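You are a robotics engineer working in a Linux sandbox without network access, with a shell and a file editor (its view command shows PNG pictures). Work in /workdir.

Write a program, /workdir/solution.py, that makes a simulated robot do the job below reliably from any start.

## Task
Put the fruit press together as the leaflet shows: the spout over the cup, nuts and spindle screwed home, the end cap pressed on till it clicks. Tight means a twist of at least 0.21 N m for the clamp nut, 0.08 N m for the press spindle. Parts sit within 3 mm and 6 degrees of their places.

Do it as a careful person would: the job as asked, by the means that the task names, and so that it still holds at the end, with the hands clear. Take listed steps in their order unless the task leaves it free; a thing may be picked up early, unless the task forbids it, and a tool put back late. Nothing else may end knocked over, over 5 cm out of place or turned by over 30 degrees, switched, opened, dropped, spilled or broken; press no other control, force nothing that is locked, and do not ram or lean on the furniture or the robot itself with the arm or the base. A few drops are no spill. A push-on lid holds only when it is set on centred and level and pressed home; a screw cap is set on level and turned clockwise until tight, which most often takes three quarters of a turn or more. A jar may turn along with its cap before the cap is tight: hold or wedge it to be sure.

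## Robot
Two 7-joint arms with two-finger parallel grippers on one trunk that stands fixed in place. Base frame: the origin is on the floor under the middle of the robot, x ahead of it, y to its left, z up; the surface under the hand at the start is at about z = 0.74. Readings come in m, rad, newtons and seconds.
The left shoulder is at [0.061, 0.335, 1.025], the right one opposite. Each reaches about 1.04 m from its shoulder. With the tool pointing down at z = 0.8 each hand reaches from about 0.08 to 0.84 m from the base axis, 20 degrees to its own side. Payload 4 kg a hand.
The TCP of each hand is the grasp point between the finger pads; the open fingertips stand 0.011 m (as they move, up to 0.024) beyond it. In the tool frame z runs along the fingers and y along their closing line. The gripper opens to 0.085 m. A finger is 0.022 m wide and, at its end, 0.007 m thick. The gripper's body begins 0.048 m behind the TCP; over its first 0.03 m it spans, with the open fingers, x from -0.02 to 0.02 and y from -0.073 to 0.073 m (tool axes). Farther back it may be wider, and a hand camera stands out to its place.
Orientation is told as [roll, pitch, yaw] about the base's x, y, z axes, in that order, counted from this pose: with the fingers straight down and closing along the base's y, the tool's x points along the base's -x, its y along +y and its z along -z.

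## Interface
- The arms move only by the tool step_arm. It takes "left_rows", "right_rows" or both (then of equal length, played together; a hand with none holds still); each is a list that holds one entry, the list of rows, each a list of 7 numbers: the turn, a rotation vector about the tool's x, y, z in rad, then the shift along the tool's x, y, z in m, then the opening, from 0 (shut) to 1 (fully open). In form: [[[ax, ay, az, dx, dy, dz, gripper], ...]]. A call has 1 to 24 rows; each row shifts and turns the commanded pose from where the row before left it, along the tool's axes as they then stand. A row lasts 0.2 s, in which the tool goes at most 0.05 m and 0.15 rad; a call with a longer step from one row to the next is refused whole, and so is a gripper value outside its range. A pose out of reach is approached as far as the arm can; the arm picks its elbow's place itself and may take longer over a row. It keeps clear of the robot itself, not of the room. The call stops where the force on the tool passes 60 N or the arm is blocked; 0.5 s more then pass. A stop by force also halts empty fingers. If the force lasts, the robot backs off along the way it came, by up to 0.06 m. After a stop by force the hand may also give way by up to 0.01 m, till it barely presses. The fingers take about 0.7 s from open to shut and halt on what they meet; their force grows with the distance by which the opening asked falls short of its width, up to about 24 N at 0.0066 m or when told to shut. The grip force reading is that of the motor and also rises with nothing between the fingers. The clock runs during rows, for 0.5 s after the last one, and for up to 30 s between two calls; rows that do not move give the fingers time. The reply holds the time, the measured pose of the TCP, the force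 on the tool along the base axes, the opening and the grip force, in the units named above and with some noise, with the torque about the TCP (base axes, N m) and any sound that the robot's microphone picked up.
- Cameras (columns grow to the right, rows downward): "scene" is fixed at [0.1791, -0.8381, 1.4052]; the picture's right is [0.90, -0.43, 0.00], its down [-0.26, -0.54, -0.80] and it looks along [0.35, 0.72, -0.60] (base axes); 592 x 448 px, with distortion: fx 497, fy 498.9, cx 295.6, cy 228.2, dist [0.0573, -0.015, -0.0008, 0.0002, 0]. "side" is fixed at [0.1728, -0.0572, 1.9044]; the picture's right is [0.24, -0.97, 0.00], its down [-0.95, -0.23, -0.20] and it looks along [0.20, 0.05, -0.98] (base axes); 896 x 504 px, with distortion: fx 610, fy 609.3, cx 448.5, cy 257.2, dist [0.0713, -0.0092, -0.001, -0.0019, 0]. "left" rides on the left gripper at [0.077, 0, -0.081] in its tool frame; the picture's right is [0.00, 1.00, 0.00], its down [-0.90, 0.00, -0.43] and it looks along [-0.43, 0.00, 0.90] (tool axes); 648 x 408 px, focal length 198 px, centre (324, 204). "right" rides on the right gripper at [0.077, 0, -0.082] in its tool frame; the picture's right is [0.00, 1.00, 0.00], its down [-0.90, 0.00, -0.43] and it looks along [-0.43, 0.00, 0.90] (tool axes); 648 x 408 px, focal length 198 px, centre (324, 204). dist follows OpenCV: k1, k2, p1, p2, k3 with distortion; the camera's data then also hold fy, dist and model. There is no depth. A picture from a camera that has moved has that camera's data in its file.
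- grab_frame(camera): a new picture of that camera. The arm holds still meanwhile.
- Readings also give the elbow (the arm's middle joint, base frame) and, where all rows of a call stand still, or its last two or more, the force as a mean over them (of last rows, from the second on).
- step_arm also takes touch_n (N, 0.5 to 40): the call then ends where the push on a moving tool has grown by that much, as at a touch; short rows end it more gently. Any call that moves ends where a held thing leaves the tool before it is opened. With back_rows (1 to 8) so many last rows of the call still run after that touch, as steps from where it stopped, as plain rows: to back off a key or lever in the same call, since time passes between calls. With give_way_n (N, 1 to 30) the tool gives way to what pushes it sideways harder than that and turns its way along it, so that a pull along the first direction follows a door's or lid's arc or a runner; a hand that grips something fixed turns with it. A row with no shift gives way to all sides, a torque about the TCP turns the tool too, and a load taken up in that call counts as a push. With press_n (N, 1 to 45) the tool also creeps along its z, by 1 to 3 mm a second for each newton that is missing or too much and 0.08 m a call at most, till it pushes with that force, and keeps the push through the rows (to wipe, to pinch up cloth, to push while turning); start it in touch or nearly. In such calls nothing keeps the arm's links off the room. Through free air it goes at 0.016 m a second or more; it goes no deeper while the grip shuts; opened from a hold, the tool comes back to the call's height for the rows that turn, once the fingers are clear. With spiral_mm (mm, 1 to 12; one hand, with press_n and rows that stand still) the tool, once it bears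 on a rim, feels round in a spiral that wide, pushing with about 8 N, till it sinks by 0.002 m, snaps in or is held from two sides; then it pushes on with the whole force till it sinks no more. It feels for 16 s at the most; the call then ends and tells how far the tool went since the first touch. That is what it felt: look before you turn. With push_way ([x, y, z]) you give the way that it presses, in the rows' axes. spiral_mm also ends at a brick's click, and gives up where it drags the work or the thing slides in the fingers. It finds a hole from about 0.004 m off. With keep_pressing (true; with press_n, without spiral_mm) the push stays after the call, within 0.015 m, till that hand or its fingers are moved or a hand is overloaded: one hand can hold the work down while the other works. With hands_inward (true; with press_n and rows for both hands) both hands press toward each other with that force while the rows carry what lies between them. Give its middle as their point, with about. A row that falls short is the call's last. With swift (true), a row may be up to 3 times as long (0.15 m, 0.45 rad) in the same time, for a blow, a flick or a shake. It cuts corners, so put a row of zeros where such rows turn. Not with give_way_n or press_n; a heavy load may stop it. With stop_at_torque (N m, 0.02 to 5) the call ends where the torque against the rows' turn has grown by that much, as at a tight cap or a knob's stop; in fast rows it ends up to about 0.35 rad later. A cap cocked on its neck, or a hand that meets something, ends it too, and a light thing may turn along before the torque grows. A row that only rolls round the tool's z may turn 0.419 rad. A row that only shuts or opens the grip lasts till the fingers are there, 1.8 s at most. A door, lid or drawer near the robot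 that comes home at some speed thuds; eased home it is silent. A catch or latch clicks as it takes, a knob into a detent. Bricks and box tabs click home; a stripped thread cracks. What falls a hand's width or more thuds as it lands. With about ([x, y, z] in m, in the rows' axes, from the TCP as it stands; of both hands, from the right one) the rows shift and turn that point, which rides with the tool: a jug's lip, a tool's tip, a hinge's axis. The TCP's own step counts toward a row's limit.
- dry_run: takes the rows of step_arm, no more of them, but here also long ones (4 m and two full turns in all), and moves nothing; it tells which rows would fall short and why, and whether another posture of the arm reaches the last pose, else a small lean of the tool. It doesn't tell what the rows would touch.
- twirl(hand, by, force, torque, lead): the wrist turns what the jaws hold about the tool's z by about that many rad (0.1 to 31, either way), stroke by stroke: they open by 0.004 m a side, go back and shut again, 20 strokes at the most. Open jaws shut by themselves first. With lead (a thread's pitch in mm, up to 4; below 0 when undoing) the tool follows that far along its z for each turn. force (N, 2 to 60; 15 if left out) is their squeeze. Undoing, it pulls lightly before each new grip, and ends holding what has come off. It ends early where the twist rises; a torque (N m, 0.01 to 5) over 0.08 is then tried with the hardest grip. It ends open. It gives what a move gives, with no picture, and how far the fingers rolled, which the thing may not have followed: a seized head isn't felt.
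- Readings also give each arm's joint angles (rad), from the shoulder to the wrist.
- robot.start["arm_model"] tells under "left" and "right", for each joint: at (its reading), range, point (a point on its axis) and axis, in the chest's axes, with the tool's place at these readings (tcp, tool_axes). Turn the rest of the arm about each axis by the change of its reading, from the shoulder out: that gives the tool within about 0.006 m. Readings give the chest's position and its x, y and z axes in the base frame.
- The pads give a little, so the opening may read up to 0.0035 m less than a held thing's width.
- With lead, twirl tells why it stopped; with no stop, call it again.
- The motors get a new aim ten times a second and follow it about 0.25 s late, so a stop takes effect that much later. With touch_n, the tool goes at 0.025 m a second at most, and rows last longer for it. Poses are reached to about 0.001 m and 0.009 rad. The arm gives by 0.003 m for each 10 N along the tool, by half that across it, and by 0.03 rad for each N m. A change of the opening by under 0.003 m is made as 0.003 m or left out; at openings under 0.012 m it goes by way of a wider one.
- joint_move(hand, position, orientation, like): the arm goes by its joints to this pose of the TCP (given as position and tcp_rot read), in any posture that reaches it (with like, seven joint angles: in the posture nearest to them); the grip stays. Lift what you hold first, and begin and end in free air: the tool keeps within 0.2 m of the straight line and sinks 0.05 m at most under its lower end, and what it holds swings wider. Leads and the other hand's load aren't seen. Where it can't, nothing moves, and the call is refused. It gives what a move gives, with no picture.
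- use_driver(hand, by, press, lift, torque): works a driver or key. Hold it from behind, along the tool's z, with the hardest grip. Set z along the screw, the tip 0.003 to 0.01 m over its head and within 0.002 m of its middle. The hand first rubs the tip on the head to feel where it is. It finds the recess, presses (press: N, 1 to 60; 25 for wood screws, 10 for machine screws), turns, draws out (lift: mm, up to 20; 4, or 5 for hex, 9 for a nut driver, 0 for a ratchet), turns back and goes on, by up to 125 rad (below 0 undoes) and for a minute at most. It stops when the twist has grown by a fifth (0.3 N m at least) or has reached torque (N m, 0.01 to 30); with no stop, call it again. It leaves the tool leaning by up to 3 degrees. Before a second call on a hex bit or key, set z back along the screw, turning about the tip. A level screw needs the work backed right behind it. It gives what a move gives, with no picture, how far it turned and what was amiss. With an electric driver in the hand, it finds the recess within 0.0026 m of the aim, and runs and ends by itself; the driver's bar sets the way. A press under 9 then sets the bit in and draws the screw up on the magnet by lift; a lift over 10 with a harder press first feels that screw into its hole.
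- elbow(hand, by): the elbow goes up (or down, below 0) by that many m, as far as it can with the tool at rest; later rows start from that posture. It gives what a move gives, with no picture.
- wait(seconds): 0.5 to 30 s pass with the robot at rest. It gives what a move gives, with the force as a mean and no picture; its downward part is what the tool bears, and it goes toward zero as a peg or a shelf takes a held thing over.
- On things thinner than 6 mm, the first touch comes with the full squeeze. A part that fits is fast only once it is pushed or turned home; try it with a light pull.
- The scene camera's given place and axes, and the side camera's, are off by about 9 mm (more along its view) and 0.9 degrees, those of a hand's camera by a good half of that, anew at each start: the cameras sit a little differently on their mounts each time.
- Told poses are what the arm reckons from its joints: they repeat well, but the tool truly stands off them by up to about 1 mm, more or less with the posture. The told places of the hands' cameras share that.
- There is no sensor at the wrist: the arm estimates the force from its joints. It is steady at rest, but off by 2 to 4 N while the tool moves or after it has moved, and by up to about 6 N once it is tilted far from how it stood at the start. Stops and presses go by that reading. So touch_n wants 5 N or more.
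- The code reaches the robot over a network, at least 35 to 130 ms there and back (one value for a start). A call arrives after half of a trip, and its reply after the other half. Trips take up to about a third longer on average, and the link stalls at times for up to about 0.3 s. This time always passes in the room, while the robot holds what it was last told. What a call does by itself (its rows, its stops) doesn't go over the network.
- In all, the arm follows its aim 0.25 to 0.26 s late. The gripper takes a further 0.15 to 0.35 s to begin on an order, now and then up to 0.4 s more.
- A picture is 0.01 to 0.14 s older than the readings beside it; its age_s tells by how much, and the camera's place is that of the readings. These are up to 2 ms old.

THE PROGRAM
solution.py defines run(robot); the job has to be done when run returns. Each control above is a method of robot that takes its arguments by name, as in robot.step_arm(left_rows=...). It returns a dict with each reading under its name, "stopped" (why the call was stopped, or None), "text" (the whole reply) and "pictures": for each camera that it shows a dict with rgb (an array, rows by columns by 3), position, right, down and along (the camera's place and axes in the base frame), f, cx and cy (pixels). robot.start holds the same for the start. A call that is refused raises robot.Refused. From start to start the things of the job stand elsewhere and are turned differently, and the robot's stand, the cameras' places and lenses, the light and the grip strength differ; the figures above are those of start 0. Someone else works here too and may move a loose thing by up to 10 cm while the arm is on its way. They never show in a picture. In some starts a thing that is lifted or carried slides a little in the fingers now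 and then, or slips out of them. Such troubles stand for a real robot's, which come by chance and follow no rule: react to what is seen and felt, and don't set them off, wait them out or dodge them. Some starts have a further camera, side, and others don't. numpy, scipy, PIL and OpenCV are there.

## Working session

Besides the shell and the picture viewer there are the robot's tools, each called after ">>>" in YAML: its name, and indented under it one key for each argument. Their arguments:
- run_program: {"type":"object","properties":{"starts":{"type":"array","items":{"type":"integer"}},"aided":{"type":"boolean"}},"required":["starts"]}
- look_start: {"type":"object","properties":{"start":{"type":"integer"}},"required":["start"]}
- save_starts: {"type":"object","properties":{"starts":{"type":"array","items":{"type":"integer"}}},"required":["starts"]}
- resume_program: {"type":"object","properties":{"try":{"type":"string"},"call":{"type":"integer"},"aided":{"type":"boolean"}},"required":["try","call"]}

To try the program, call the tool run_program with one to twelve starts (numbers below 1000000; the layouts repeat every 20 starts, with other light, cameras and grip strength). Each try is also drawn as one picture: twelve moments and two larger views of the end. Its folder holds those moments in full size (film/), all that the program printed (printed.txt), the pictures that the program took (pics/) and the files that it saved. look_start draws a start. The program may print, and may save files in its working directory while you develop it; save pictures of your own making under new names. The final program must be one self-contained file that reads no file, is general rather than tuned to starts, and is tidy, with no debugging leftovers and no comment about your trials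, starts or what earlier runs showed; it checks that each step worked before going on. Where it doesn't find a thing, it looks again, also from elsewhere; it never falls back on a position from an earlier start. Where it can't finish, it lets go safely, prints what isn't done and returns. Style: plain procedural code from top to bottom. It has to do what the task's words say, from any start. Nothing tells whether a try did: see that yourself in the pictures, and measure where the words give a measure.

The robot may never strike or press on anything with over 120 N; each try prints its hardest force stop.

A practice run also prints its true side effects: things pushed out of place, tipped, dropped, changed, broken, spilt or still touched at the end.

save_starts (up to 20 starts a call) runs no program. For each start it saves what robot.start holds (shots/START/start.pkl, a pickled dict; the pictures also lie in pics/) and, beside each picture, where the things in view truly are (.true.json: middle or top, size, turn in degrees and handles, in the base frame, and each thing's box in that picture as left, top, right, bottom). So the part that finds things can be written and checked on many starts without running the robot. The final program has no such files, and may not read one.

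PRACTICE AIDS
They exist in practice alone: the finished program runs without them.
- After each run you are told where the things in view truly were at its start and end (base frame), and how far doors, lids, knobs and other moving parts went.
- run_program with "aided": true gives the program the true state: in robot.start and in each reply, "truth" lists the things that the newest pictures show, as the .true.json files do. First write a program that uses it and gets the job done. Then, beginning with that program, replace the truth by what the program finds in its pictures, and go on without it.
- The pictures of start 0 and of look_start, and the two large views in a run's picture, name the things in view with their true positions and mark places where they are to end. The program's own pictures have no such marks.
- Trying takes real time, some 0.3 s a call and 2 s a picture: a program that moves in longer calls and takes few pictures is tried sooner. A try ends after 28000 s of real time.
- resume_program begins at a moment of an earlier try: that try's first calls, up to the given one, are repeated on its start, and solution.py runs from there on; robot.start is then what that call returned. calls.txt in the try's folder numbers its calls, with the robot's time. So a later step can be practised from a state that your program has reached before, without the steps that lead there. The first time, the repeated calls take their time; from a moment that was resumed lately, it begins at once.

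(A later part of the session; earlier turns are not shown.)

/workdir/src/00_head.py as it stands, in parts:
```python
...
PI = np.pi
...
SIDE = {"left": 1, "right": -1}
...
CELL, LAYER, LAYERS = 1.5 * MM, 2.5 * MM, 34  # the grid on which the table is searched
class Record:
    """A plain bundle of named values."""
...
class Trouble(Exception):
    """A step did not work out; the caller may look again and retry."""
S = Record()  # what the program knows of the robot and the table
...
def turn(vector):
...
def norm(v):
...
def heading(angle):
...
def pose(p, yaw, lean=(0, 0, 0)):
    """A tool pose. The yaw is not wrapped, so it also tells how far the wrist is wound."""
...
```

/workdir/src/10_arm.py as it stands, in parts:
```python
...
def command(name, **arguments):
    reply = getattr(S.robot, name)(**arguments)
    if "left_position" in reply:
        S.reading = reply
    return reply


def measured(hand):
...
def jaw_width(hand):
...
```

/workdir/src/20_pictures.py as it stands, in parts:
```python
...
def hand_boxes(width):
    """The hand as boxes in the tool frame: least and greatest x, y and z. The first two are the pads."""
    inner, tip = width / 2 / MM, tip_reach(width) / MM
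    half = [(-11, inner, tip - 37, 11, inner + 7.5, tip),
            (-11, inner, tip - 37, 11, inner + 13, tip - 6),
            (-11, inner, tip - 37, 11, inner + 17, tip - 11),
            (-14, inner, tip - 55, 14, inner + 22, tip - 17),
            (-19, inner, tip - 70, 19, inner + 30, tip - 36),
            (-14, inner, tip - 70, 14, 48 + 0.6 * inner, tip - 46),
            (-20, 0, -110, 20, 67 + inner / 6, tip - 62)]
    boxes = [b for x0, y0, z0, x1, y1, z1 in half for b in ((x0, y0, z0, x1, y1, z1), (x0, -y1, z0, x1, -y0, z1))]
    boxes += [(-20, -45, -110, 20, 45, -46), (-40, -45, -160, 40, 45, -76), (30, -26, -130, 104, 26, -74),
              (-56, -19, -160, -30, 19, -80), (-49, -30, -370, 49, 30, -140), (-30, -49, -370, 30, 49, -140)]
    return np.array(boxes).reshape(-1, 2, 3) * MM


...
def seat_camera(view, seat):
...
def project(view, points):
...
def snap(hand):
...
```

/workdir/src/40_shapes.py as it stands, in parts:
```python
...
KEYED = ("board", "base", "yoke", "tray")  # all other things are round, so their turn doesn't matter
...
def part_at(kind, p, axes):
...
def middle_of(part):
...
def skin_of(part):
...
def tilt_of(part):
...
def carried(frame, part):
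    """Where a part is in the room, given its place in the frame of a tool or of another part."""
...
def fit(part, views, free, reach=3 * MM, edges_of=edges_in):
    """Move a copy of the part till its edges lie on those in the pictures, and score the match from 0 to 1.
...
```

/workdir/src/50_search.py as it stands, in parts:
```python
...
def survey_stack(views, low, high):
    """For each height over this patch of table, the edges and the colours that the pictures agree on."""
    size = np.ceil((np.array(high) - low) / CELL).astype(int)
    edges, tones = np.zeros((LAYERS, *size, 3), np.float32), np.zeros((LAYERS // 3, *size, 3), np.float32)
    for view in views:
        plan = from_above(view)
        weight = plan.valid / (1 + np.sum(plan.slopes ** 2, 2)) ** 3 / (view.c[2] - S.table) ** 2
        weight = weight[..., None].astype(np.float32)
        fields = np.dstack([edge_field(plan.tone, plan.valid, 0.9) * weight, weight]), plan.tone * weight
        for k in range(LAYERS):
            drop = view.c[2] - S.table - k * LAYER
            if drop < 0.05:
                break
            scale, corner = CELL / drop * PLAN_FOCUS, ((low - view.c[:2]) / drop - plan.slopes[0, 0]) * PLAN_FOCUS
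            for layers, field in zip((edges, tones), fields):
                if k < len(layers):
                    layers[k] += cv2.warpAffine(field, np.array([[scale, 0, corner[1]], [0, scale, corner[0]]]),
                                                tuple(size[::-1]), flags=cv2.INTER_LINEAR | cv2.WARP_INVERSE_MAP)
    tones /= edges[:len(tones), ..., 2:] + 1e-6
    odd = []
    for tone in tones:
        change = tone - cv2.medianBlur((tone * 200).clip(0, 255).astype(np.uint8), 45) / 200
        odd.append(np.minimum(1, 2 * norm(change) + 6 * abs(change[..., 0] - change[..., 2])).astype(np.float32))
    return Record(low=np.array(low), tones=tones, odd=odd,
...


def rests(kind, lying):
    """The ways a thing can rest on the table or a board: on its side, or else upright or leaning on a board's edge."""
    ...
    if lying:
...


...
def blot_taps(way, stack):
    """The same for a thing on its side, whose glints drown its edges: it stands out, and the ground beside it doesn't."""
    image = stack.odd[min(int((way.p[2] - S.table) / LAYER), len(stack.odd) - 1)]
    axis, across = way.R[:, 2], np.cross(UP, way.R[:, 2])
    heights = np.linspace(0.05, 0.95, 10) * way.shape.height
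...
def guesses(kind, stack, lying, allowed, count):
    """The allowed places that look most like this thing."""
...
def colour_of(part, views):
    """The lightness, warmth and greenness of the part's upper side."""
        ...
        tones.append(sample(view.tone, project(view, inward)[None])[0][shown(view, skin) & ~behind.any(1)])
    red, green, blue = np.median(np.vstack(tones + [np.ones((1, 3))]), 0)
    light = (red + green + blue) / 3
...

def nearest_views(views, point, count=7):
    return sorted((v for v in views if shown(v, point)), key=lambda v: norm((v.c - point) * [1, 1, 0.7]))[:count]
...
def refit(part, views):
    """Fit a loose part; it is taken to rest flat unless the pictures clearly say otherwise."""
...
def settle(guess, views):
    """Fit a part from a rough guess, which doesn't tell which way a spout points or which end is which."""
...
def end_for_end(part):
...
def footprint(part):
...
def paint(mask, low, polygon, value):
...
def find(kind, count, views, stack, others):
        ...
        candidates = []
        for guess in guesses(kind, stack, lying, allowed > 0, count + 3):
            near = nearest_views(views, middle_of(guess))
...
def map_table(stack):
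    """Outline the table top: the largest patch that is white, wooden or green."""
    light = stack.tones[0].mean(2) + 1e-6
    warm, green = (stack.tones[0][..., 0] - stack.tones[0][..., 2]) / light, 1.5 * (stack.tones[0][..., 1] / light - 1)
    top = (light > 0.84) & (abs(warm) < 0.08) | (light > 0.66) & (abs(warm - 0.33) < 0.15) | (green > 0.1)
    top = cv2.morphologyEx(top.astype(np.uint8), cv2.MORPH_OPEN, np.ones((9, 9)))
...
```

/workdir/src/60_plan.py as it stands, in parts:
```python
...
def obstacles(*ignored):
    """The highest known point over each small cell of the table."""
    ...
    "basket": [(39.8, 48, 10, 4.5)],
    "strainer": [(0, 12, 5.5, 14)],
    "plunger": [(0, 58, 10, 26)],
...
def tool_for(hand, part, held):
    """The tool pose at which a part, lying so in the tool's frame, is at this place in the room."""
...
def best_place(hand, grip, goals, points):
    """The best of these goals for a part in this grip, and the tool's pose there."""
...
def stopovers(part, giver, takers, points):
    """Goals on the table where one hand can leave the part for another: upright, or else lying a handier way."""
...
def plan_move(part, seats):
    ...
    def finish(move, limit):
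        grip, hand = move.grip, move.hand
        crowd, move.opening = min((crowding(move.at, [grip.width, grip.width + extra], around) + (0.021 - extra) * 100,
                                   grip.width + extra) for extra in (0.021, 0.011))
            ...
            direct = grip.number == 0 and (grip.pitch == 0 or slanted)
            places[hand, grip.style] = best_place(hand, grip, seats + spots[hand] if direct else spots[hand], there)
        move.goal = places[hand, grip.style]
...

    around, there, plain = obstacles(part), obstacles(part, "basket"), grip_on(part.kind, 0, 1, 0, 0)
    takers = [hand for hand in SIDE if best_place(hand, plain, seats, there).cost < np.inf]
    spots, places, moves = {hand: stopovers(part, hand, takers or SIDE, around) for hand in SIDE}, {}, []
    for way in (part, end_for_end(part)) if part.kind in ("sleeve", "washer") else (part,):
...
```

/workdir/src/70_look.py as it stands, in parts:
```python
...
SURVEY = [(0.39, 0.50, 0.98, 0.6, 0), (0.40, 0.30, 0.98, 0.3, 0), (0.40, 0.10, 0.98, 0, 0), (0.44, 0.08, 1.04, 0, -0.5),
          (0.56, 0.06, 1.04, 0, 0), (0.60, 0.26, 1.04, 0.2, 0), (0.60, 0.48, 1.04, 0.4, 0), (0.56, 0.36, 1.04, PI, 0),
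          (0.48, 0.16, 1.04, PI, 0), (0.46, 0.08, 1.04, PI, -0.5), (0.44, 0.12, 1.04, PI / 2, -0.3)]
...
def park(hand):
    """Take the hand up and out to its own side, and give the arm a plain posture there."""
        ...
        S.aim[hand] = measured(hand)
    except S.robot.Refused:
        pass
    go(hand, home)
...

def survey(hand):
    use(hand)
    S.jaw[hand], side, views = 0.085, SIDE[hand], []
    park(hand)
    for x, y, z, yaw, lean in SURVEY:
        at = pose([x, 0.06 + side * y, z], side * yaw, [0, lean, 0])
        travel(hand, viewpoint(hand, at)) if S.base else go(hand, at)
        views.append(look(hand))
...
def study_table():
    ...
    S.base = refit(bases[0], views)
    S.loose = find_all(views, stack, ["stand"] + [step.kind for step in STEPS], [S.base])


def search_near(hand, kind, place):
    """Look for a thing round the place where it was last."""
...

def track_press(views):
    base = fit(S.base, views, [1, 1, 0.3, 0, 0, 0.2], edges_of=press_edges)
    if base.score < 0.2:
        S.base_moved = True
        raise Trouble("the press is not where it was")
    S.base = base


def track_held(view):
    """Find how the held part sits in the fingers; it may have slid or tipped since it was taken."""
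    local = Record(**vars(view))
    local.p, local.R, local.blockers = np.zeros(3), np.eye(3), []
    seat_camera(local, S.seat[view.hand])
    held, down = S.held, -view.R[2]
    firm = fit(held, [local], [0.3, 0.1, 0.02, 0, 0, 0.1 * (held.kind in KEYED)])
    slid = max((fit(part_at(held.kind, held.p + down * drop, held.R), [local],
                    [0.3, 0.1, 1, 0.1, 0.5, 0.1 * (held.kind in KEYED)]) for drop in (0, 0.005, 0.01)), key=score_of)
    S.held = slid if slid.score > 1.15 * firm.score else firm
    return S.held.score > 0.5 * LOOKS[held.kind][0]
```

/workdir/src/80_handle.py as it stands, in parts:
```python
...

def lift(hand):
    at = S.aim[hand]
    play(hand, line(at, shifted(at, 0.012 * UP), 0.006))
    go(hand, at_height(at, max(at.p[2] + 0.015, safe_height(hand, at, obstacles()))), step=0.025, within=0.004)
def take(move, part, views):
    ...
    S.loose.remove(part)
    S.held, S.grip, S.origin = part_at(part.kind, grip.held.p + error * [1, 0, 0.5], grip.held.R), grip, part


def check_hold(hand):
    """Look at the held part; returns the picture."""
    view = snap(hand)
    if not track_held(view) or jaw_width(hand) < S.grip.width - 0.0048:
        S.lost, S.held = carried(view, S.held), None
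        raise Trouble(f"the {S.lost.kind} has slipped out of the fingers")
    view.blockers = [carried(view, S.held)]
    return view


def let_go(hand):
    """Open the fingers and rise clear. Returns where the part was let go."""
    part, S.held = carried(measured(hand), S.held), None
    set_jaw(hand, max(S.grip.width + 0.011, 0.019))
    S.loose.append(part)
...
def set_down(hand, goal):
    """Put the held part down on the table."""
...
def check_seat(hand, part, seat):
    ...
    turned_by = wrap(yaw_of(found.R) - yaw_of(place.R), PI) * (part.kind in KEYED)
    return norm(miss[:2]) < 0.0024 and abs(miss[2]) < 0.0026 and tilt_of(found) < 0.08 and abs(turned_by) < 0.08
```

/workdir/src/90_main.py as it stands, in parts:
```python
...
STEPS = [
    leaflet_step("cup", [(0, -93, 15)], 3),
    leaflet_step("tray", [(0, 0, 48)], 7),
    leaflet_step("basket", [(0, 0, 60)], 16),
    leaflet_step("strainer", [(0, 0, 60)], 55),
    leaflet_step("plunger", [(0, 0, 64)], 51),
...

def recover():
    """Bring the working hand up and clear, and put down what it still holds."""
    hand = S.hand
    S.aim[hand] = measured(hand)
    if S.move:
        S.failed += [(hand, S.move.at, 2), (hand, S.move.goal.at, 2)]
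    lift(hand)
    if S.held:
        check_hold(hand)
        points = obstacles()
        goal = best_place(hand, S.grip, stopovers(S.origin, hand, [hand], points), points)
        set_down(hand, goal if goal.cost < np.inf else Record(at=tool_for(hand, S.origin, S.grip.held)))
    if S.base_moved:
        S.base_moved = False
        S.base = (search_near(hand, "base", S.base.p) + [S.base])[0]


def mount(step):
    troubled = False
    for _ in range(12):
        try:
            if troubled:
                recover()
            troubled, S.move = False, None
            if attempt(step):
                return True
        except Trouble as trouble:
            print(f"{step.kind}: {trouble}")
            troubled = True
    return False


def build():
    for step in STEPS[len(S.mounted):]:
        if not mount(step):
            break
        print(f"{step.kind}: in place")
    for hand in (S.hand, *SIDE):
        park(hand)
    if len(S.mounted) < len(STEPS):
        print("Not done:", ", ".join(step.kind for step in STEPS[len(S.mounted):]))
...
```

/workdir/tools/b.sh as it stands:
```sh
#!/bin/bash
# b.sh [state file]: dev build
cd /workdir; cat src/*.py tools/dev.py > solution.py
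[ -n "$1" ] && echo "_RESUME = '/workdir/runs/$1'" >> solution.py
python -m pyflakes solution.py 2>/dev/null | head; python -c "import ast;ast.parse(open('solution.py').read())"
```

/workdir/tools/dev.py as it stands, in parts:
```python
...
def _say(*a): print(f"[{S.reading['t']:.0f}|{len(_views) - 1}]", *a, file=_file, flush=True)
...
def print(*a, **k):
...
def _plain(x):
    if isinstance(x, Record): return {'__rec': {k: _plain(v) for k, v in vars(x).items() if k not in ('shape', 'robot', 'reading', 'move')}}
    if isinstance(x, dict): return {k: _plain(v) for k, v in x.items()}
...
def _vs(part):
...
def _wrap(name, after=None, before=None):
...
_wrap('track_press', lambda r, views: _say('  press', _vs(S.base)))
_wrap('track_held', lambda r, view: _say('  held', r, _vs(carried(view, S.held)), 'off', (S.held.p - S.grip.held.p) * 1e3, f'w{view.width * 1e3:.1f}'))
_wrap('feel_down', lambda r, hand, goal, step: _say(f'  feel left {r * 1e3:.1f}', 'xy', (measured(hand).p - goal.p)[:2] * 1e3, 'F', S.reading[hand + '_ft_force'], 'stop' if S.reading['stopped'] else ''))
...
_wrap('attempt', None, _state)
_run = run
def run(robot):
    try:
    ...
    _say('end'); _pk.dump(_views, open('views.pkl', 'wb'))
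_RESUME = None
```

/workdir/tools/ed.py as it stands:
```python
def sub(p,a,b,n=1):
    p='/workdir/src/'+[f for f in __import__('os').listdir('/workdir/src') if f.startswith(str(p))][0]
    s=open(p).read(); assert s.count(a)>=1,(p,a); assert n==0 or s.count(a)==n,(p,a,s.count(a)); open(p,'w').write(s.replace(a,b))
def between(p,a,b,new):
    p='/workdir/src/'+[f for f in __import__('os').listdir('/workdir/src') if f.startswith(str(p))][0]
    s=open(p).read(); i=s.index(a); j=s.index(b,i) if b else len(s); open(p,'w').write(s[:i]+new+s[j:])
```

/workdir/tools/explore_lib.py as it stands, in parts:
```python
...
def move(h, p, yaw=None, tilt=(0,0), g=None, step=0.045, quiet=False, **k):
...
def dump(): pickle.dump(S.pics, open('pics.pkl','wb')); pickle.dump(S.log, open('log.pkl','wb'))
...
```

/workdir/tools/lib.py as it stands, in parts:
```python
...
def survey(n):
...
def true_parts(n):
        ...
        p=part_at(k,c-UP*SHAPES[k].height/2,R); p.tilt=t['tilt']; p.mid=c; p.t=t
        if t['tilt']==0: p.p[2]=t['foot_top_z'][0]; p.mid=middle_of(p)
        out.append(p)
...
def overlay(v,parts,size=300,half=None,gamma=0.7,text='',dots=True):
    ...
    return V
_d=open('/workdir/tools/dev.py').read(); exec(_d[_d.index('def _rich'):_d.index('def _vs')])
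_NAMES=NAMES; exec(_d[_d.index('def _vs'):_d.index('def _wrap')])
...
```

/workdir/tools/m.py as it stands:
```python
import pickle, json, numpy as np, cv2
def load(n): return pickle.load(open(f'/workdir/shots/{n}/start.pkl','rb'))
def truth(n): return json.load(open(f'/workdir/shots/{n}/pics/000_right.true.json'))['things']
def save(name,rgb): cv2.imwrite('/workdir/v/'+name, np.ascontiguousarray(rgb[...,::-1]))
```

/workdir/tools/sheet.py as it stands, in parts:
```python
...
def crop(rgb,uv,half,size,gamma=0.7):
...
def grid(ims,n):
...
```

```bash
cd /workdir && export OMP_NUM_THREADS=1 OPENBLAS_NUM_THREADS=1 && cat > /tmp/e.py <<'E'
exec(open('/workdir/tools/ed.py').read())
sub(20,"inner + 30, tip - 36),\n            (-14, inner, tip - 70, 14, 48 + 0.6 * inner, tip - 46),","inner + 31, tip - 42),\n            (-14, inner, tip - 70, 14, 46 + 0.65 * inner, tip - 52),")
sub(60,'"strainer": [(0, 12, 5.5, 14)]','"strainer": [(0, 14, 4, 14)]')
sub(80,"max(S.grip.width + 0.011, 0.019)",'max(S.grip.width + (0.005 if part.kind == "strainer" else 0.011), 0.019)')
sub(60,"around, there, plain = obstacles(part), obstacles(part, \"basket\"), grip_on","points, plain = obstacles(part, \"basket\"), grip_on")
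sub(60,"seats, there)","seats, points)"); sub(60,"spots[hand], there)","spots[hand], points)"); sub(60,"SIDE, around)","SIDE, points)"); sub(60,"extra], around)","extra], points)")
between(70,"def track_press(",None,'''def track_press(views):
    base = fit(S.base, views, [1, 1, 0, 0, 0, 0.2 * (len(views) > 1)], edges_of=press_edges)
    if base.score < 0.2:
        S.base_moved = True
        raise Trouble("the press is not where it was")
    S.base = base


def has_slid(view, before):
    """Whether the held part shows higher or lower in this picture than in the one before."""
    mask = np.zeros_like(view.clear)
    cv2.fillConvexPoly(mask, cv2.convexHull(project(view, skin_of(S.held)).round().astype(np.int32)), 1)
    mask = (mask & view.clear) > 0
    shifts = np.arange(-10, 26)
    agreement = [np.sum(np.roll(view.edges, shift, 0)[mask] * before.edges[mask]) for shift in shifts]
    return abs(shifts[np.argmax(agreement)]) > 1 or max(agreement) < 0.12 * np.sum(before.edges[mask] ** 2)


def track_held(hand):
    """Look how the held part sits in the fingers; it may have slid or tipped since it was taken. Returns the picture."""
    view = snap(hand)
    local = Record(**vars(view))
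    local.p, local.R = np.zeros(3), np.eye(3)
    seat_camera(local, S.seat[hand])
    held, down, turns = S.held, -view.R[2], 0.1 * (S.held.kind in KEYED)
    if not S.hold_view:
        S.held, S.hold_view = fit(held, [local], [0.3, 0.1, 0, 0, 0, turns]), local
    elif has_slid(local, S.hold_view):
        free = [0.02 + abs(down[0]), 0.02, 1, 0.1, 0.5, turns]
        ways = [part_at(held.kind, held.p + down * drop, held.R) for drop in np.arange(0, 0.013, 0.004)]
        S.held, S.hold_view = max((fit(way, [local], free) for way in ways), key=score_of), local
    view.blockers = [carried(view, S.held)]
    return view
''')
between(80,"def check_hold(","def let_go",'''def check_hold(hand):
    """Make sure that the fingers still hold the part, and look at it. Returns the picture."""
    if jaw_width(hand) < max(S.jaw[hand] + 0.001, S.grip.width - 0.008):
        S.lost, S.held = carried(measured(hand), S.held), None
        raise Trouble(f"the {S.lost.kind} has slipped out of the fingers")
    return track_held(hand)


''')
sub(80,"grip.held.R), grip, part\n","grip.held.R), grip, part\n    S.hold_view = None\n    check_hold(hand)\n")
sub(80,"return norm(miss[:2]) < 0.0024 and","return norm(miss[:2]) < (0.003 if part.kind == \"cup\" else 0.0045) and")
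sub(90,'''        lift(hand)
        check_hold(hand)
        if not goal.seat:''','''        lift(hand)
        if not goal.seat:''')
E
python /tmp/e.py; python - <<'E'
p='/workdir/tools/dev.py'; s=open(p).read()
i=s.index("_wrap('track_held'"); j=s.index("\n",i)
s=s[:i]+"""_wrap('track_held', lambda view, hand: _say('  held', _vs(carried(view, S.held)), 'off', (S.held.p - S.grip.held.p) * 1e3, f'w{view.width * 1e3:.1f}'))
_wrap('has_slid', lambda r, *a: r and _say('  SLID'))"""+s[j:]
s=s.replace("('shape', 'robot', 'reading', 'move')","('shape', 'robot', 'reading', 'move', 'hold_view')")
s=s.replace("_run = run\n","""_screw, _seat = screw_home, check_seat
def screw_home(hand, at, step): return True if _QUICK and step.kind == 'nut' else _screw(hand, at, step)
def check_seat(hand, part, seat): return True if _QUICK and part.kind == 'nut' else _seat(hand, part, seat)
_run = run
""").replace("_RESUME = None","_RESUME = None\n_QUICK = True")
open(p,'w').write(s)
E
cat > /tmp/h.py <<'E'
exec(open('/workdir/tools/lib.py').read())
np.set_printoptions(precision=2); ims=[]
for n in map(int,sys.argv[1:]):
    V=survey(n); T=[p for p in true_parts(n) if p.kind=='spindle'][0]
    F,S.table_top,S.leaflet,S.behind_leaflet,odd=pickle.load(open(f'v/found{n}.pkl','rb')); F=[part_at(*f[:3]) for f in F]; S.boards=F[-2:]
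    low=T.mid[:2]-0.16; st=survey_stack(V,low,low+0.32); allowed=np.ones(st.odd[0].shape,np.uint8)
    for o in F[:-2]:
        if o.kind!='spindle': paint(allowed,low,footprint(o),0)
    s=f'{n} {T.mid} stand {[(norm(o.p-T.mid)).round(3) for o in F if o.kind=="stand"]}'
    for g in guesses('spindle',st,True,allowed>0,4):
        near=nearest_views(V,middle_of(g)); p=settle(g,near); s+=f'\n    g{g.score:.2f} d{norm(middle_of(p)-T.mid)*1e3:.0f} s{p.score:.2f} t{np.degrees(tilt_of(p)):.0f} {colour_of(p,near)}'
        if norm(middle_of(p)-T.mid)<0.02: best=p
    print(s); best.p+=(T.mid-middle_of(best))*(norm(T.mid-middle_of(best))>0.02)
    ims+=[overlay(v,[best],260,dots=k==0,text=str(n)) for k,v in enumerate(nearest_views(V,T.mid)[:3])]
save('a.png',grid(ims,6))
E
python /tmp/h.py 2 6 7 14 18 3
```

```text
2 [ 0.45 -0.14  0.76] stand [np.float64(0.036)]
    g0.60 d186 s0.09 t90 [ 0.48 -0.02  0.17]
    g0.59 d165 s0.07 t90 [0.54 0.12 0.05]
    g0.58 d159 s0.09 t90 [0.5  0.08 0.1 ]
    g0.52 d23 s0.04 t90 [0.61 0.17 0.02]Traceback (most recent call last):
  File "/tmp/h.py", line 13, in <module>
    print(s); best.p+=(T.mid-middle_of(best))*(norm(T.mid-middle_of(best))>0.02)
              ^^^^
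NameError: name 'best' is not defined. Did you mean: 'rests'?
```

View /workdir/v/a.png

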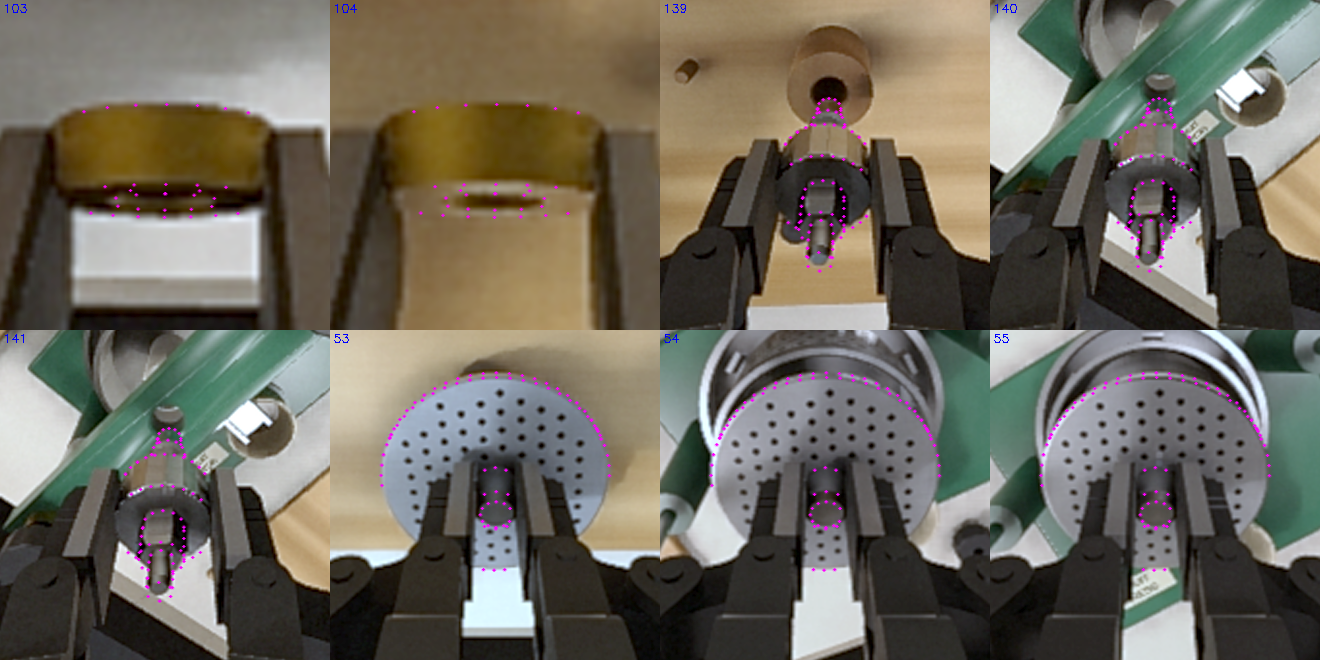

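```bash
cd /workdir && export OMP_NUM_THREADS=1 OPENBLAS_NUM_THREADS=1 && cat > /tmp/h.py <<'E'
exec(open('/workdir/tools/lib.py').read())
np.set_printoptions(precision=2); ims=[]
for n in map(int,sys.argv[1:]):
    V=survey(n); T=[p for p in true_parts(n) if p.kind=='spindle'][0]
    F,S.table_top,S.leaflet,S.behind_leaflet,odd=pickle.load(open(f'v/found{n}.pkl','rb')); F=[part_at(*f[:3]) for f in F]; S.boards=F[-2:]
    print(n,T.t['centre'],T.t['foot_top_z'],T.tilt,[(norm(o.p-T.mid)).round(3) for o in F if o.kind=="stand"])
    for v in nearest_views(V,T.mid)[:2]:
        c=project(v,T.mid); im=crop(v.rgb,c,0.07*v.f/norm(v.c-T.mid),260); cv2.putText(im,str(n),(3,12),0,0.5,(0,0,255),1); ims.append(im)
save('a.png',grid(ims,6))
E
python /tmp/h.py 2 6 7 14 18 3 4 5 9
```

```text
2 [0.454, -0.135, 0.764] [0.75, 0.778] 90 [np.float64(0.036)]
6 [0.438, -0.172, 0.764] [0.75, 0.778] 90 [np.float64(0.068)]
7 [0.461, -0.302, 0.764] [0.75, 0.778] 90 [np.float64(0.033)]
14 [0.567, -0.187, 0.764] [0.75, 0.778] 90 [np.float64(0.038)]
18 [0.418, -0.291, 0.764] [0.75, 0.778] 90 [np.float64(0.036)]
3 [0.512, -0.229, 0.764] [0.75, 0.778] 90 [np.float64(0.043)]
4 [0.449, -0.212, 0.764] [0.75, 0.778] 90 [np.float64(0.041)]
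5 [0.525, -0.248, 0.764] [0.747, 0.78] 90 [np.float64(0.072)]
9 [0.458, -0.285, 0.764] [0.747, 0.78] 90 [np.float64(0.039)]
```

View /workdir/v/a.png

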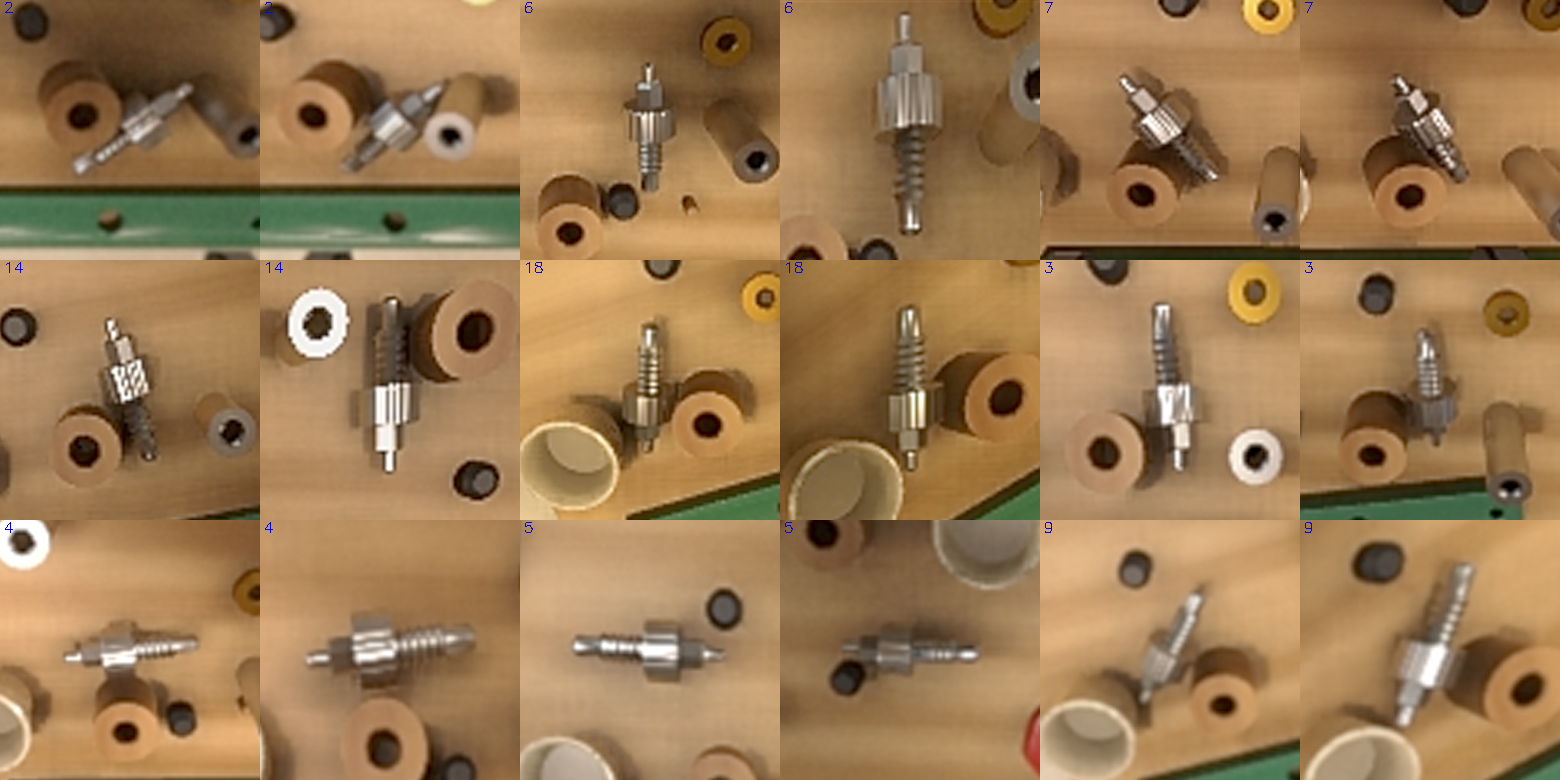

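```bash
cd /workdir && export OMP_NUM_THREADS=1 OPENBLAS_NUM_THREADS=1 && cat > /tmp/h.py <<'E'
exec(open('/workdir/tools/lib.py').read())
np.set_printoptions(precision=2); ims=[]; out={}
for n in map(int,sys.argv[1:]):
    V=survey(n); T=[p for p in true_parts(n) if p.kind=='spindle'][0]; c=np.array(T.t['centre'])
    F,S.table_top,S.leaflet,S.behind_leaflet,odd=pickle.load(open(f'v/found{n}.pkl','rb')); F=[part_at(*f[:3]) for f in F]; S.boards=F[-2:]
    near=nearest_views(V,c); W=[]
    for a in np.arange(36)*PI/18:
        R=turn(PI/2*heading(a)); W.append(fit(part_at('spindle',c-R[:,2]*0.0365,R),near,[0.1,0.1,0,0,0,1]))
    b=refit(max(W,key=score_of),near); out[n]=(b.p,b.R)
    print(n,f'{b.score:.2f}',(middle_of(b)-c)*1e3,f'flip {refit(end_for_end(b),near).score:.2f}',colour_of(b,near),flush=True)
    st=survey_stack(V,c[:2]-0.12,c[:2]+0.12); t=st.tones[6]
    warm=(t[...,0]-t[...,2])/(t.mean(2)+1e-6)
    ims+=[overlay(near[0],[b],240,text=str(n))]+[cv2.resize(x.clip(0,255).astype(np.uint8),(240,240)) for x in (t**2*200,np.dstack([st.odd[6]*255]*3),np.dstack([255-warm*600]*3))]
save('a.png',grid(ims,8)); pickle.dump(out,open('/tmp/sp.pkl','wb'))
E
python /tmp/h.py 2 3 4 5 6 7 9 11 12 13 14 17 18
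```

```text
2 0.18 [-1.12  0.53 -0.  ] flip 0.07 [ 0.63  0.11 -0.01]
3 0.23 [-0.05  0.25 -0.07] flip 0.05 [0.68 0.12 0.  ]
4 0.18 [-0.26  0.05 -0.03] flip 0.06 [0.65 0.18 0.01]
5 0.24 [ 0.14 -0.28 -0.08] flip 0.10 [0.67 0.16 0.02]
6 0.22 [ 0.48 -1.21 -0.01] flip 0.06 [0.64 0.16 0.01]
7 0.21 [-0.8   0.12 -0.  ] flip 0.05 [0.6  0.23 0.01]
9 0.21 [-0.94  0.65 -0.1 ] flip 0.05 [0.7  0.09 0.01]
11 0.20 [-0.18  0.08 -2.78] flip 0.07 [0.62 0.15 0.01]
12 0.25 [ 0.6  -0.14 -0.09] flip 0.05 [0.67 0.13 0.01]
13 0.21 [-0.67 -0.85 -0.05] flip 0.06 [ 0.65  0.11 -0.  ]
14 0.19 [ 0.75  0.32 -0.13] flip 0.04 [0.64 0.2  0.02]
17 0.25 [-0.32  0.26 -0.01] flip 0.08 [0.64 0.19 0.01]
18 0.18 [-0.07 -0.64 -0.  ] flip 0.05 [0.63 0.19 0.02]
```

View /workdir/v/a.png

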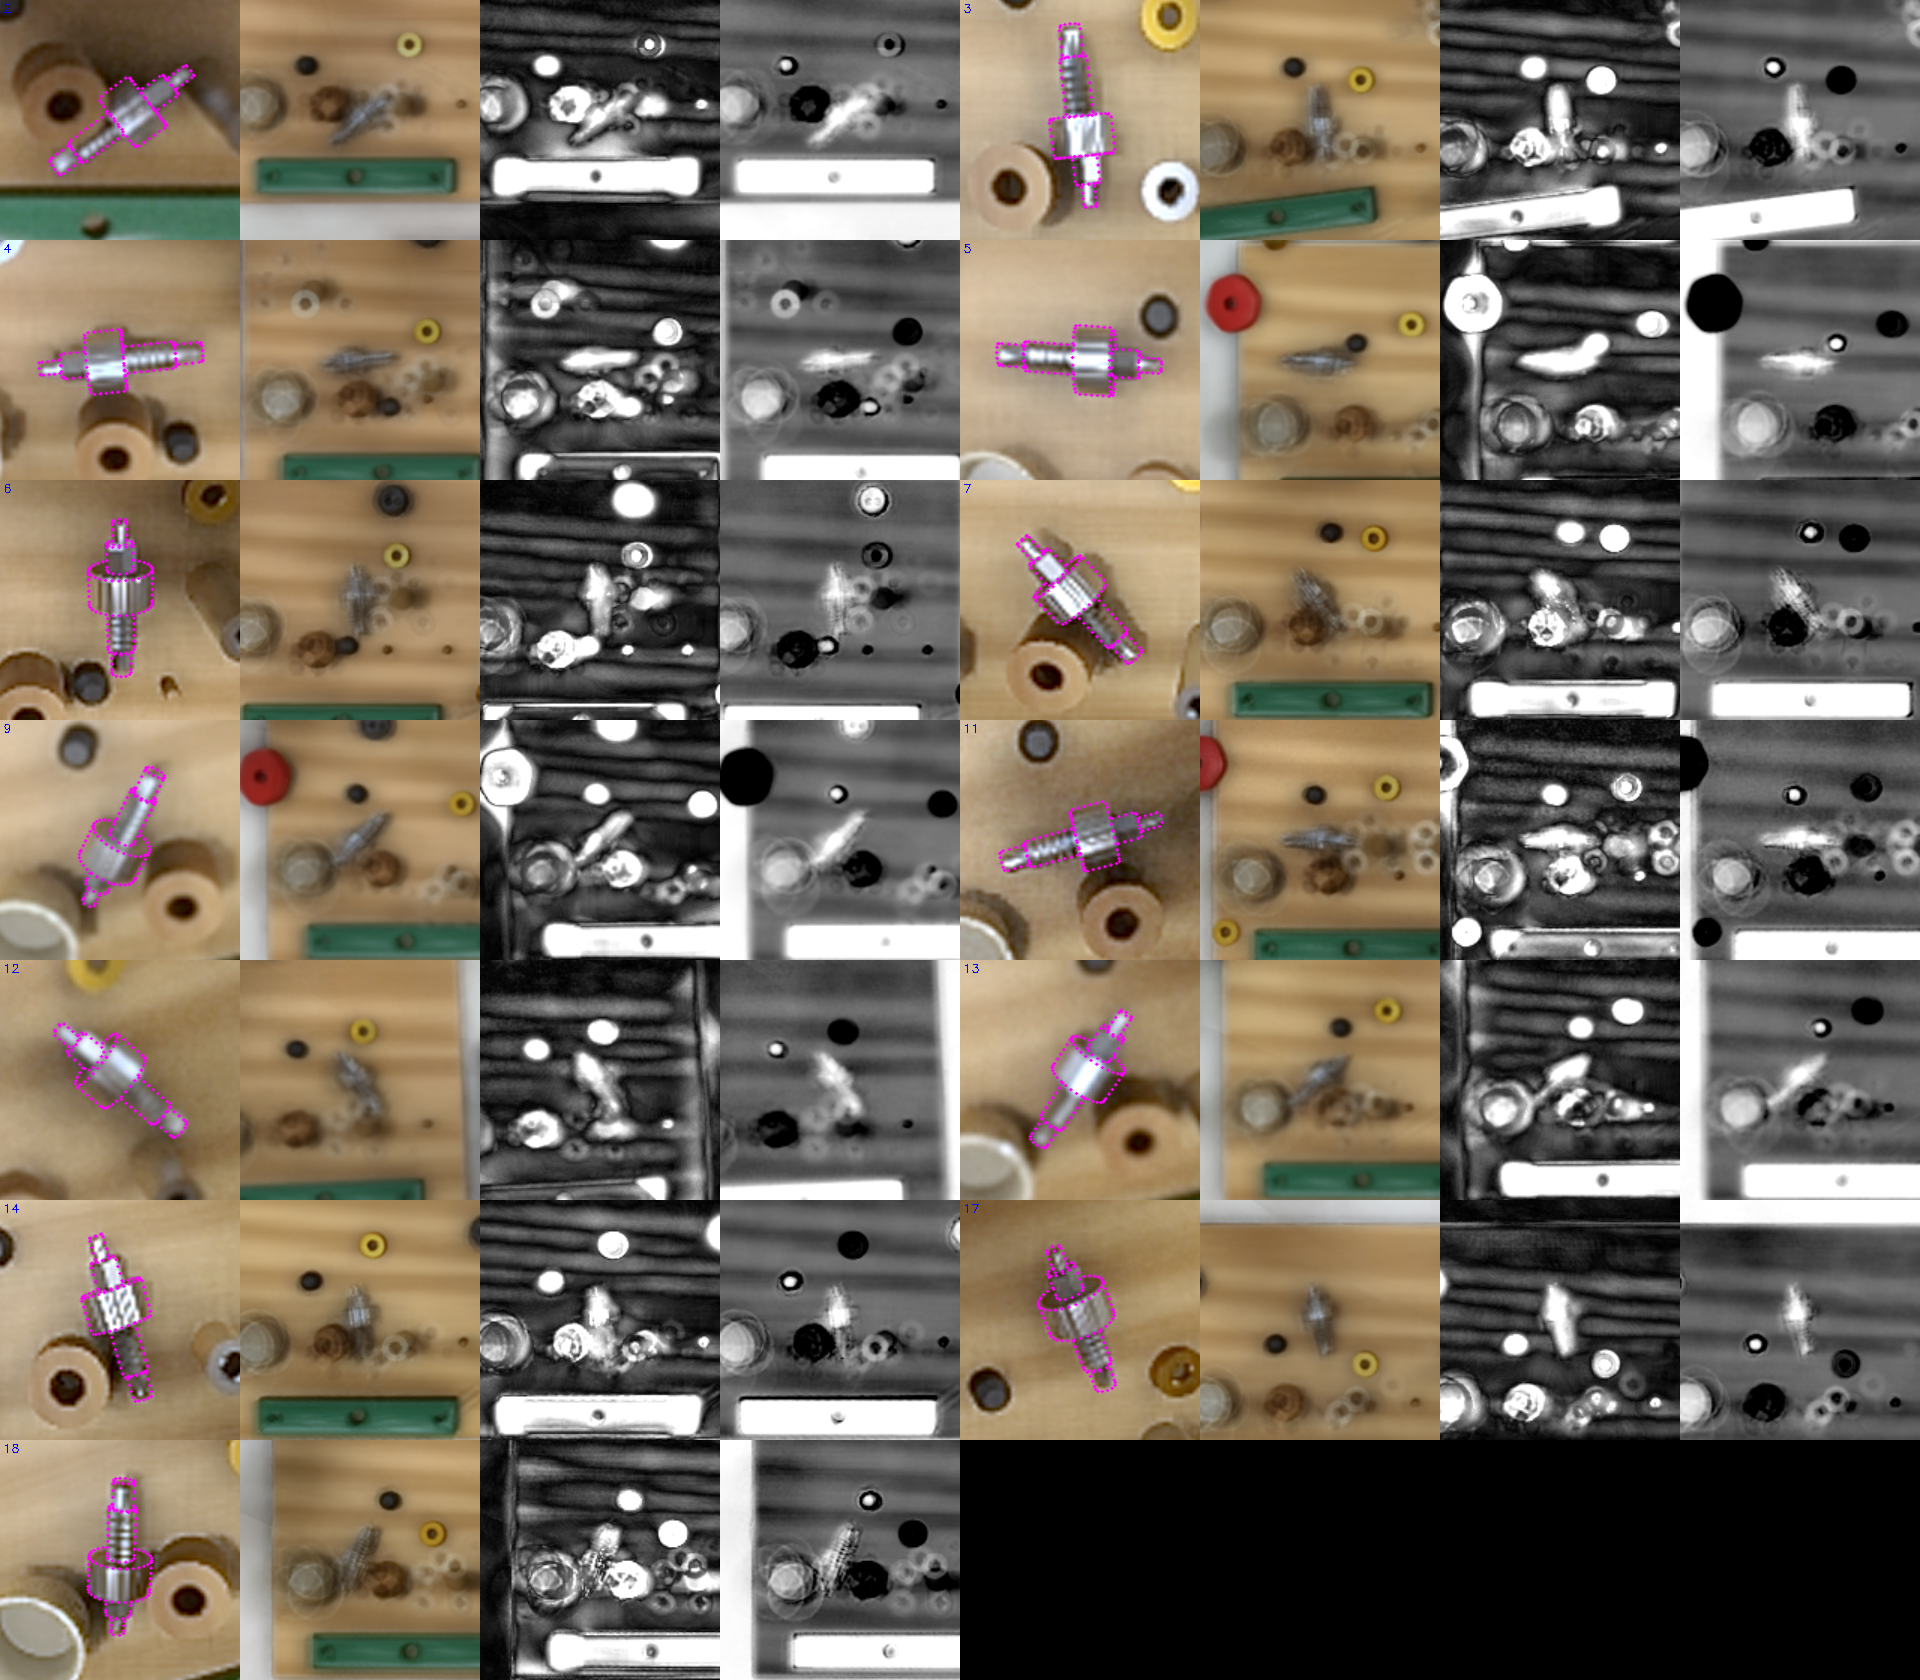

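```bash
cd /workdir && export OMP_NUM_THREADS=1 OPENBLAS_NUM_THREADS=1 && cat > /tmp/h.py <<'E'
exec(open('/workdir/tools/lib.py').read())
np.set_printoptions(precision=2); TT=pickle.load(open('/tmp/sp.pkl','rb'))
for n in map(int,sys.argv[1:]):
    V=survey(n); T=part_at('spindle',*TT[n]); c=middle_of(T)
    F,S.table_top,S.leaflet,S.behind_leaflet,odd=pickle.load(open(f'v/found{n}.pkl','rb')); F=[part_at(*f[:3]) for f in F]; S.boards=F[-2:]
    low=np.array([0.2,-0.6]); st=survey_stack(V,low,[0.75,0.65]); allowed=np.zeros(st.odd[0].shape,np.uint8)
    paint(allowed,low,S.table_top,1); paint(allowed,low,S.behind_leaflet,0)
    for o in F[:-2]:
        if o.kind!='spindle': paint(allowed,low,footprint(o),0)
    s=f'{n}'; plain=st.odd
    def grey(t,a,b):
        med=cv2.medianBlur((t*200).clip(0,255).astype(np.uint8),45)/200
        w=lambda x:(x[...,0]-x[...,2])/(x.mean(2)+0.05)
        return (a*(w(med)-w(t))+b*(med-t).mean(2)).clip(0,1).astype(np.float32)
    for odd in (plain,[o*allowed for o in plain],[grey(t,4,1) for t in st.tones],[grey(t,4,1)*allowed for t in st.tones],[grey(t,4,2)*allowed for t in st.tones]):
        st.odd=odd; G=guesses('spindle',st,True,allowed>0,12); s+=' | '
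        for k,g in enumerate(G):
            if norm((middle_of(g)-c)[:2])<0.016:
                s+=f'#{k} d{norm((middle_of(g)-c)[:2])*1e3:.0f} a{np.degrees(np.arccos(g.R[:,2]@T.R[:,2])):.0f} z{(middle_of(g)-c)[2]*1e3:.0f}'; break
    print(s,flush=True)
E
(python /tmp/h.py 2 3 4 5 6 7 9 > /tmp/o1 & python /tmp/h.py 11 12 13 14 17 18 > /tmp/o2; wait); cat /tmp/o1 /tmp/o2
```

```text
2 |  |  | #1 d4 a5 z0 | #1 d4 a5 z0 | #1 d2 a5 z0
3 | #5 d2 a4 z-0 | #4 d1 a4 z-0 | #0 d1 a4 z-0 | #0 d1 a4 z-0 | #0 d1 a4 z-0
4 | #0 d1 a3 z0 | #0 d1 a3 z0 | #1 d3 a3 z0 | #0 d3 a3 z0 | #0 d3 a3 z0
5 | #0 d1 a4 z0 | #0 d1 a4 z0 | #0 d1 a4 z0 | #0 d1 a4 z0 | #0 d1 a4 z0
6 | #5 d2 a5 z0 | #5 d2 a5 z0 | #0 d1 a4 z-0 | #0 d1 a4 z-0 | #0 d1 a4 z-0
7 |  | #4 d4 a2 z-0 | #3 d1 a2 z-0 | #3 d1 a2 z-0 | #1 d1 a2 z-0
9 | #0 d1 a2 z0 | #0 d1 a2 z0 | #0 d1 a2 z0 | #0 d1 a2 z0 | #0 d1 a2 z0
11 | #3 d1 a1 z3 | #0 d1 a1 z3 | #0 d3 a1 z3 | #0 d3 a1 z3 | #0 d3 a1 z3
12 | #1 d2 a1 z0 | #0 d2 a1 z0 | #0 d0 a1 z0 | #0 d0 a1 z0 | #0 d0 a1 z0
13 | #1 d3 a6 z0 | #2 d3 a6 z0 | #0 d1 a3 z-0 | #0 d1 a3 z-0 | #0 d1 a3 z-0
14 |  | #6 d4 a7 z-0 | #0 d1 a2 z0 | #0 d1 a2 z0 | #0 d1 a7 z-0
17 | #2 d0 a1 z0 | #5 d0 a1 z0 | #0 d1 a1 z0 | #0 d1 a1 z0 | #0 d1 a1 z0
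18 |  |  | #1 d2 a6 z-0 | #2 d2 a6 z-0 | #2 d2 a6 z-0
```

```bash
cd /workdir && export OMP_NUM_THREADS=1 OPENBLAS_NUM_THREADS=1 && cat > /tmp/e.py <<'E'
exec(open('/workdir/tools/ed.py').read())
between(50,"    odd = []\n","def rests",'''    odd, greyer = [], []
    for tone in tones:
        ground = (cv2.medianBlur((tone * 200).clip(0, 255).astype(np.uint8), 45) / 200).astype(np.float32)
        change = ground - tone
        odd.append(np.minimum(1, 2 * norm(change) + 6 * abs(change[..., 0] - change[..., 2])))
        greyer.append(np.clip(2 * change.mean(2) + 4 * (hues(ground)[1] - hues(tone)[1]), 0, 1))
    return Record(low=np.array(low), tones=tones, odd=odd, greyer=greyer,
                  edges=np.moveaxis(edges[..., :2] / (edges[..., 2:] + 0.5), 3, 1).copy())


def hues(tone):
    """The lightness, warmth and greenness of these colours."""
    red, green, blue = np.moveaxis(tone, -1, 0)
    light = (red + green + blue) / 3 + 1e-4
    return light, (red - blue) / light, (green - (red + blue) / 2) / light


''')
sub(50,"    image = stack.odd[min(int((way.p[2] - S.table) / LAYER), len(stack.odd) - 1)]\n",'''    images = stack.greyer if way.kind == "spindle" else stack.odd
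    image = images[min(int((way.p[2] - S.table) / LAYER), len(images) - 1)]
''')
between(50,"    red, green, blue = np.median(","def nearest_views",'''    return hues(np.median(np.vstack(tones + [np.ones((1, 3))]), 0))


''')
between(50,"    light = stack.tones[0].mean(2)","    top = (light","    light, warm, green = hues(stack.tones[0])\n")
sub(50,"allowed > 0, count + 3)","allowed > 0, count + (6 if lying else 3))")
sub(10,'''    reply = getattr(S.robot, name)(**arguments)
''','''    try:
        reply = getattr(S.robot, name)(**arguments)
    except S.robot.Refused as refusal:
        raise Trouble(f"{name} was refused: {refusal}")
''')
sub(70,"    except S.robot.Refused:\n","    except Trouble:\n")
sub(70,'''    for x, y, z, yaw, lean in SURVEY:
        at = pose([x, 0.06 + side * y, z], side * yaw, [0, lean, 0])
''','''    aside = 0.025 * heading(2.4 * S.surveys[hand]) * (S.surveys[hand] > 0)
    S.surveys[hand] += 1
    for x, y, z, yaw, lean in SURVEY:
        at = pose(aside + [x, 0.06 + side * y, z], side * yaw, [0, lean, 0])
''')
sub(70,'''def survey(hand):
''','''def survey(hand):
    """Pictures of this hand's half of the table, from other places each time."""
''')
between(90,"def recover(",None,'''def recover():
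    """Bring the working hand up and clear, and put down what it still holds."""
    hand = S.hand
    S.aim[hand] = measured(hand)
    if not S.base:
        return
    if S.move:
        S.failed += [(hand, S.move.at, 2), (hand, S.move.goal.at, 2)]
        S.move = None
    lift(hand)
    if S.held:
        check_hold(hand)
        points = obstacles()
        goal = best_place(hand, S.grip, stopovers(S.origin, hand, [hand], points), points)
        set_down(hand, goal if goal.cost < np.inf else Record(at=tool_for(hand, S.origin, S.grip.held)))
    if S.base_moved:
        S.base_moved = False
        S.base = (search_near(hand, "base", S.base.p) + [S.base])[0]


def persist(name, tries, action, *arguments):
    """Repeat an action till it reports success, and recover from each trouble. Returns whether it succeeded."""
    for _ in range(tries):
        try:
            if S.troubled:
                recover()
            S.troubled, S.move = False, None
            if action(*arguments):
                return True
        except Trouble as trouble:
            print(f"{name}: {trouble}")
            S.troubled = True
    return False


def clear_hands():
    for hand in (S.hand, *SIDE):
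        park(hand)
    return True


def build():
    for step in STEPS[len(S.mounted):]:
        if not persist(step.kind, 14, attempt, step):
            break
        print(f"{step.kind}: in place")


def run(robot):
    S.robot, S.reading, S.table = robot, robot.start, 0.74
    S.aim = {hand: measured(hand) for hand in SIDE}
    S.jaw = {hand: 0.085 for hand in SIDE}
    S.seat = {hand: np.zeros(6) for hand in SIDE}
    S.surveys = {hand: 0 for hand in SIDE}
    S.boards, S.loose, S.mounted, S.bumps, S.failed = [], [], [], [], []
    S.base = S.held = S.lost = S.move = None
    S.base_moved, S.troubled, S.hand = False, False, "right"
    if persist("survey", 3, study_table):
        build()
    if not persist("hands", 5, clear_hands):
        print("The hands could not be taken clear.")
    if len(S.mounted) < len(STEPS):
        print("Not done:", ", ".join(step.kind for step in STEPS[len(S.mounted):]))
''')
sub(70,"for step in STEPS], [S.base])\n","for step in STEPS], [S.base])\n    return True\n")
E
python /tmp/e.py; sed -i 's/^            build()/            build(); persist("hands", 5, clear_hands)/' tools/dev.py; tools/b.sh; (python /tmp/s.py 2 7 18 15 19 > /tmp/o1 2>&1 & python /tmp/s.py 6 14 11 13 > /tmp/o2 2>&1; wait); cat /tmp/o1 /tmp/o2
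```

```text
2 33s B[np.float64(0.79), np.float64(0.59)]:
7 33s B[np.float64(0.68), np.float64(0.59)]:
18 34s B[np.float64(0.7), np.float64(0.59)]:
15 33s B[np.float64(0.65), np.float64(0.62)]:
19 30s B[np.float64(0.78), np.float64(0.63)]: base/0 d2.8 t0 y-0 s0.54; tray/0 d3.3 t0 y-1 s0.46; basket/0 d3.6 t0 y0 s0.56; strainer/0 d2.7 t0 y0 s0.73; nut/13 d2.1 t-13 y0 s0.55; no stand
6 35s B[np.float64(0.66), np.float64(0.64)]:
14 33s B[np.float64(0.72), np.float64(0.6)]:
11 31s B[np.float64(0.65), np.float64(0.58)]: tray/8 d3.4 t0 y0 s0.48; spindle/90 d3.0 t-1 y0 s0.19;
13 35s B[np.float64(0.76), np.float64(0.58)]:
```

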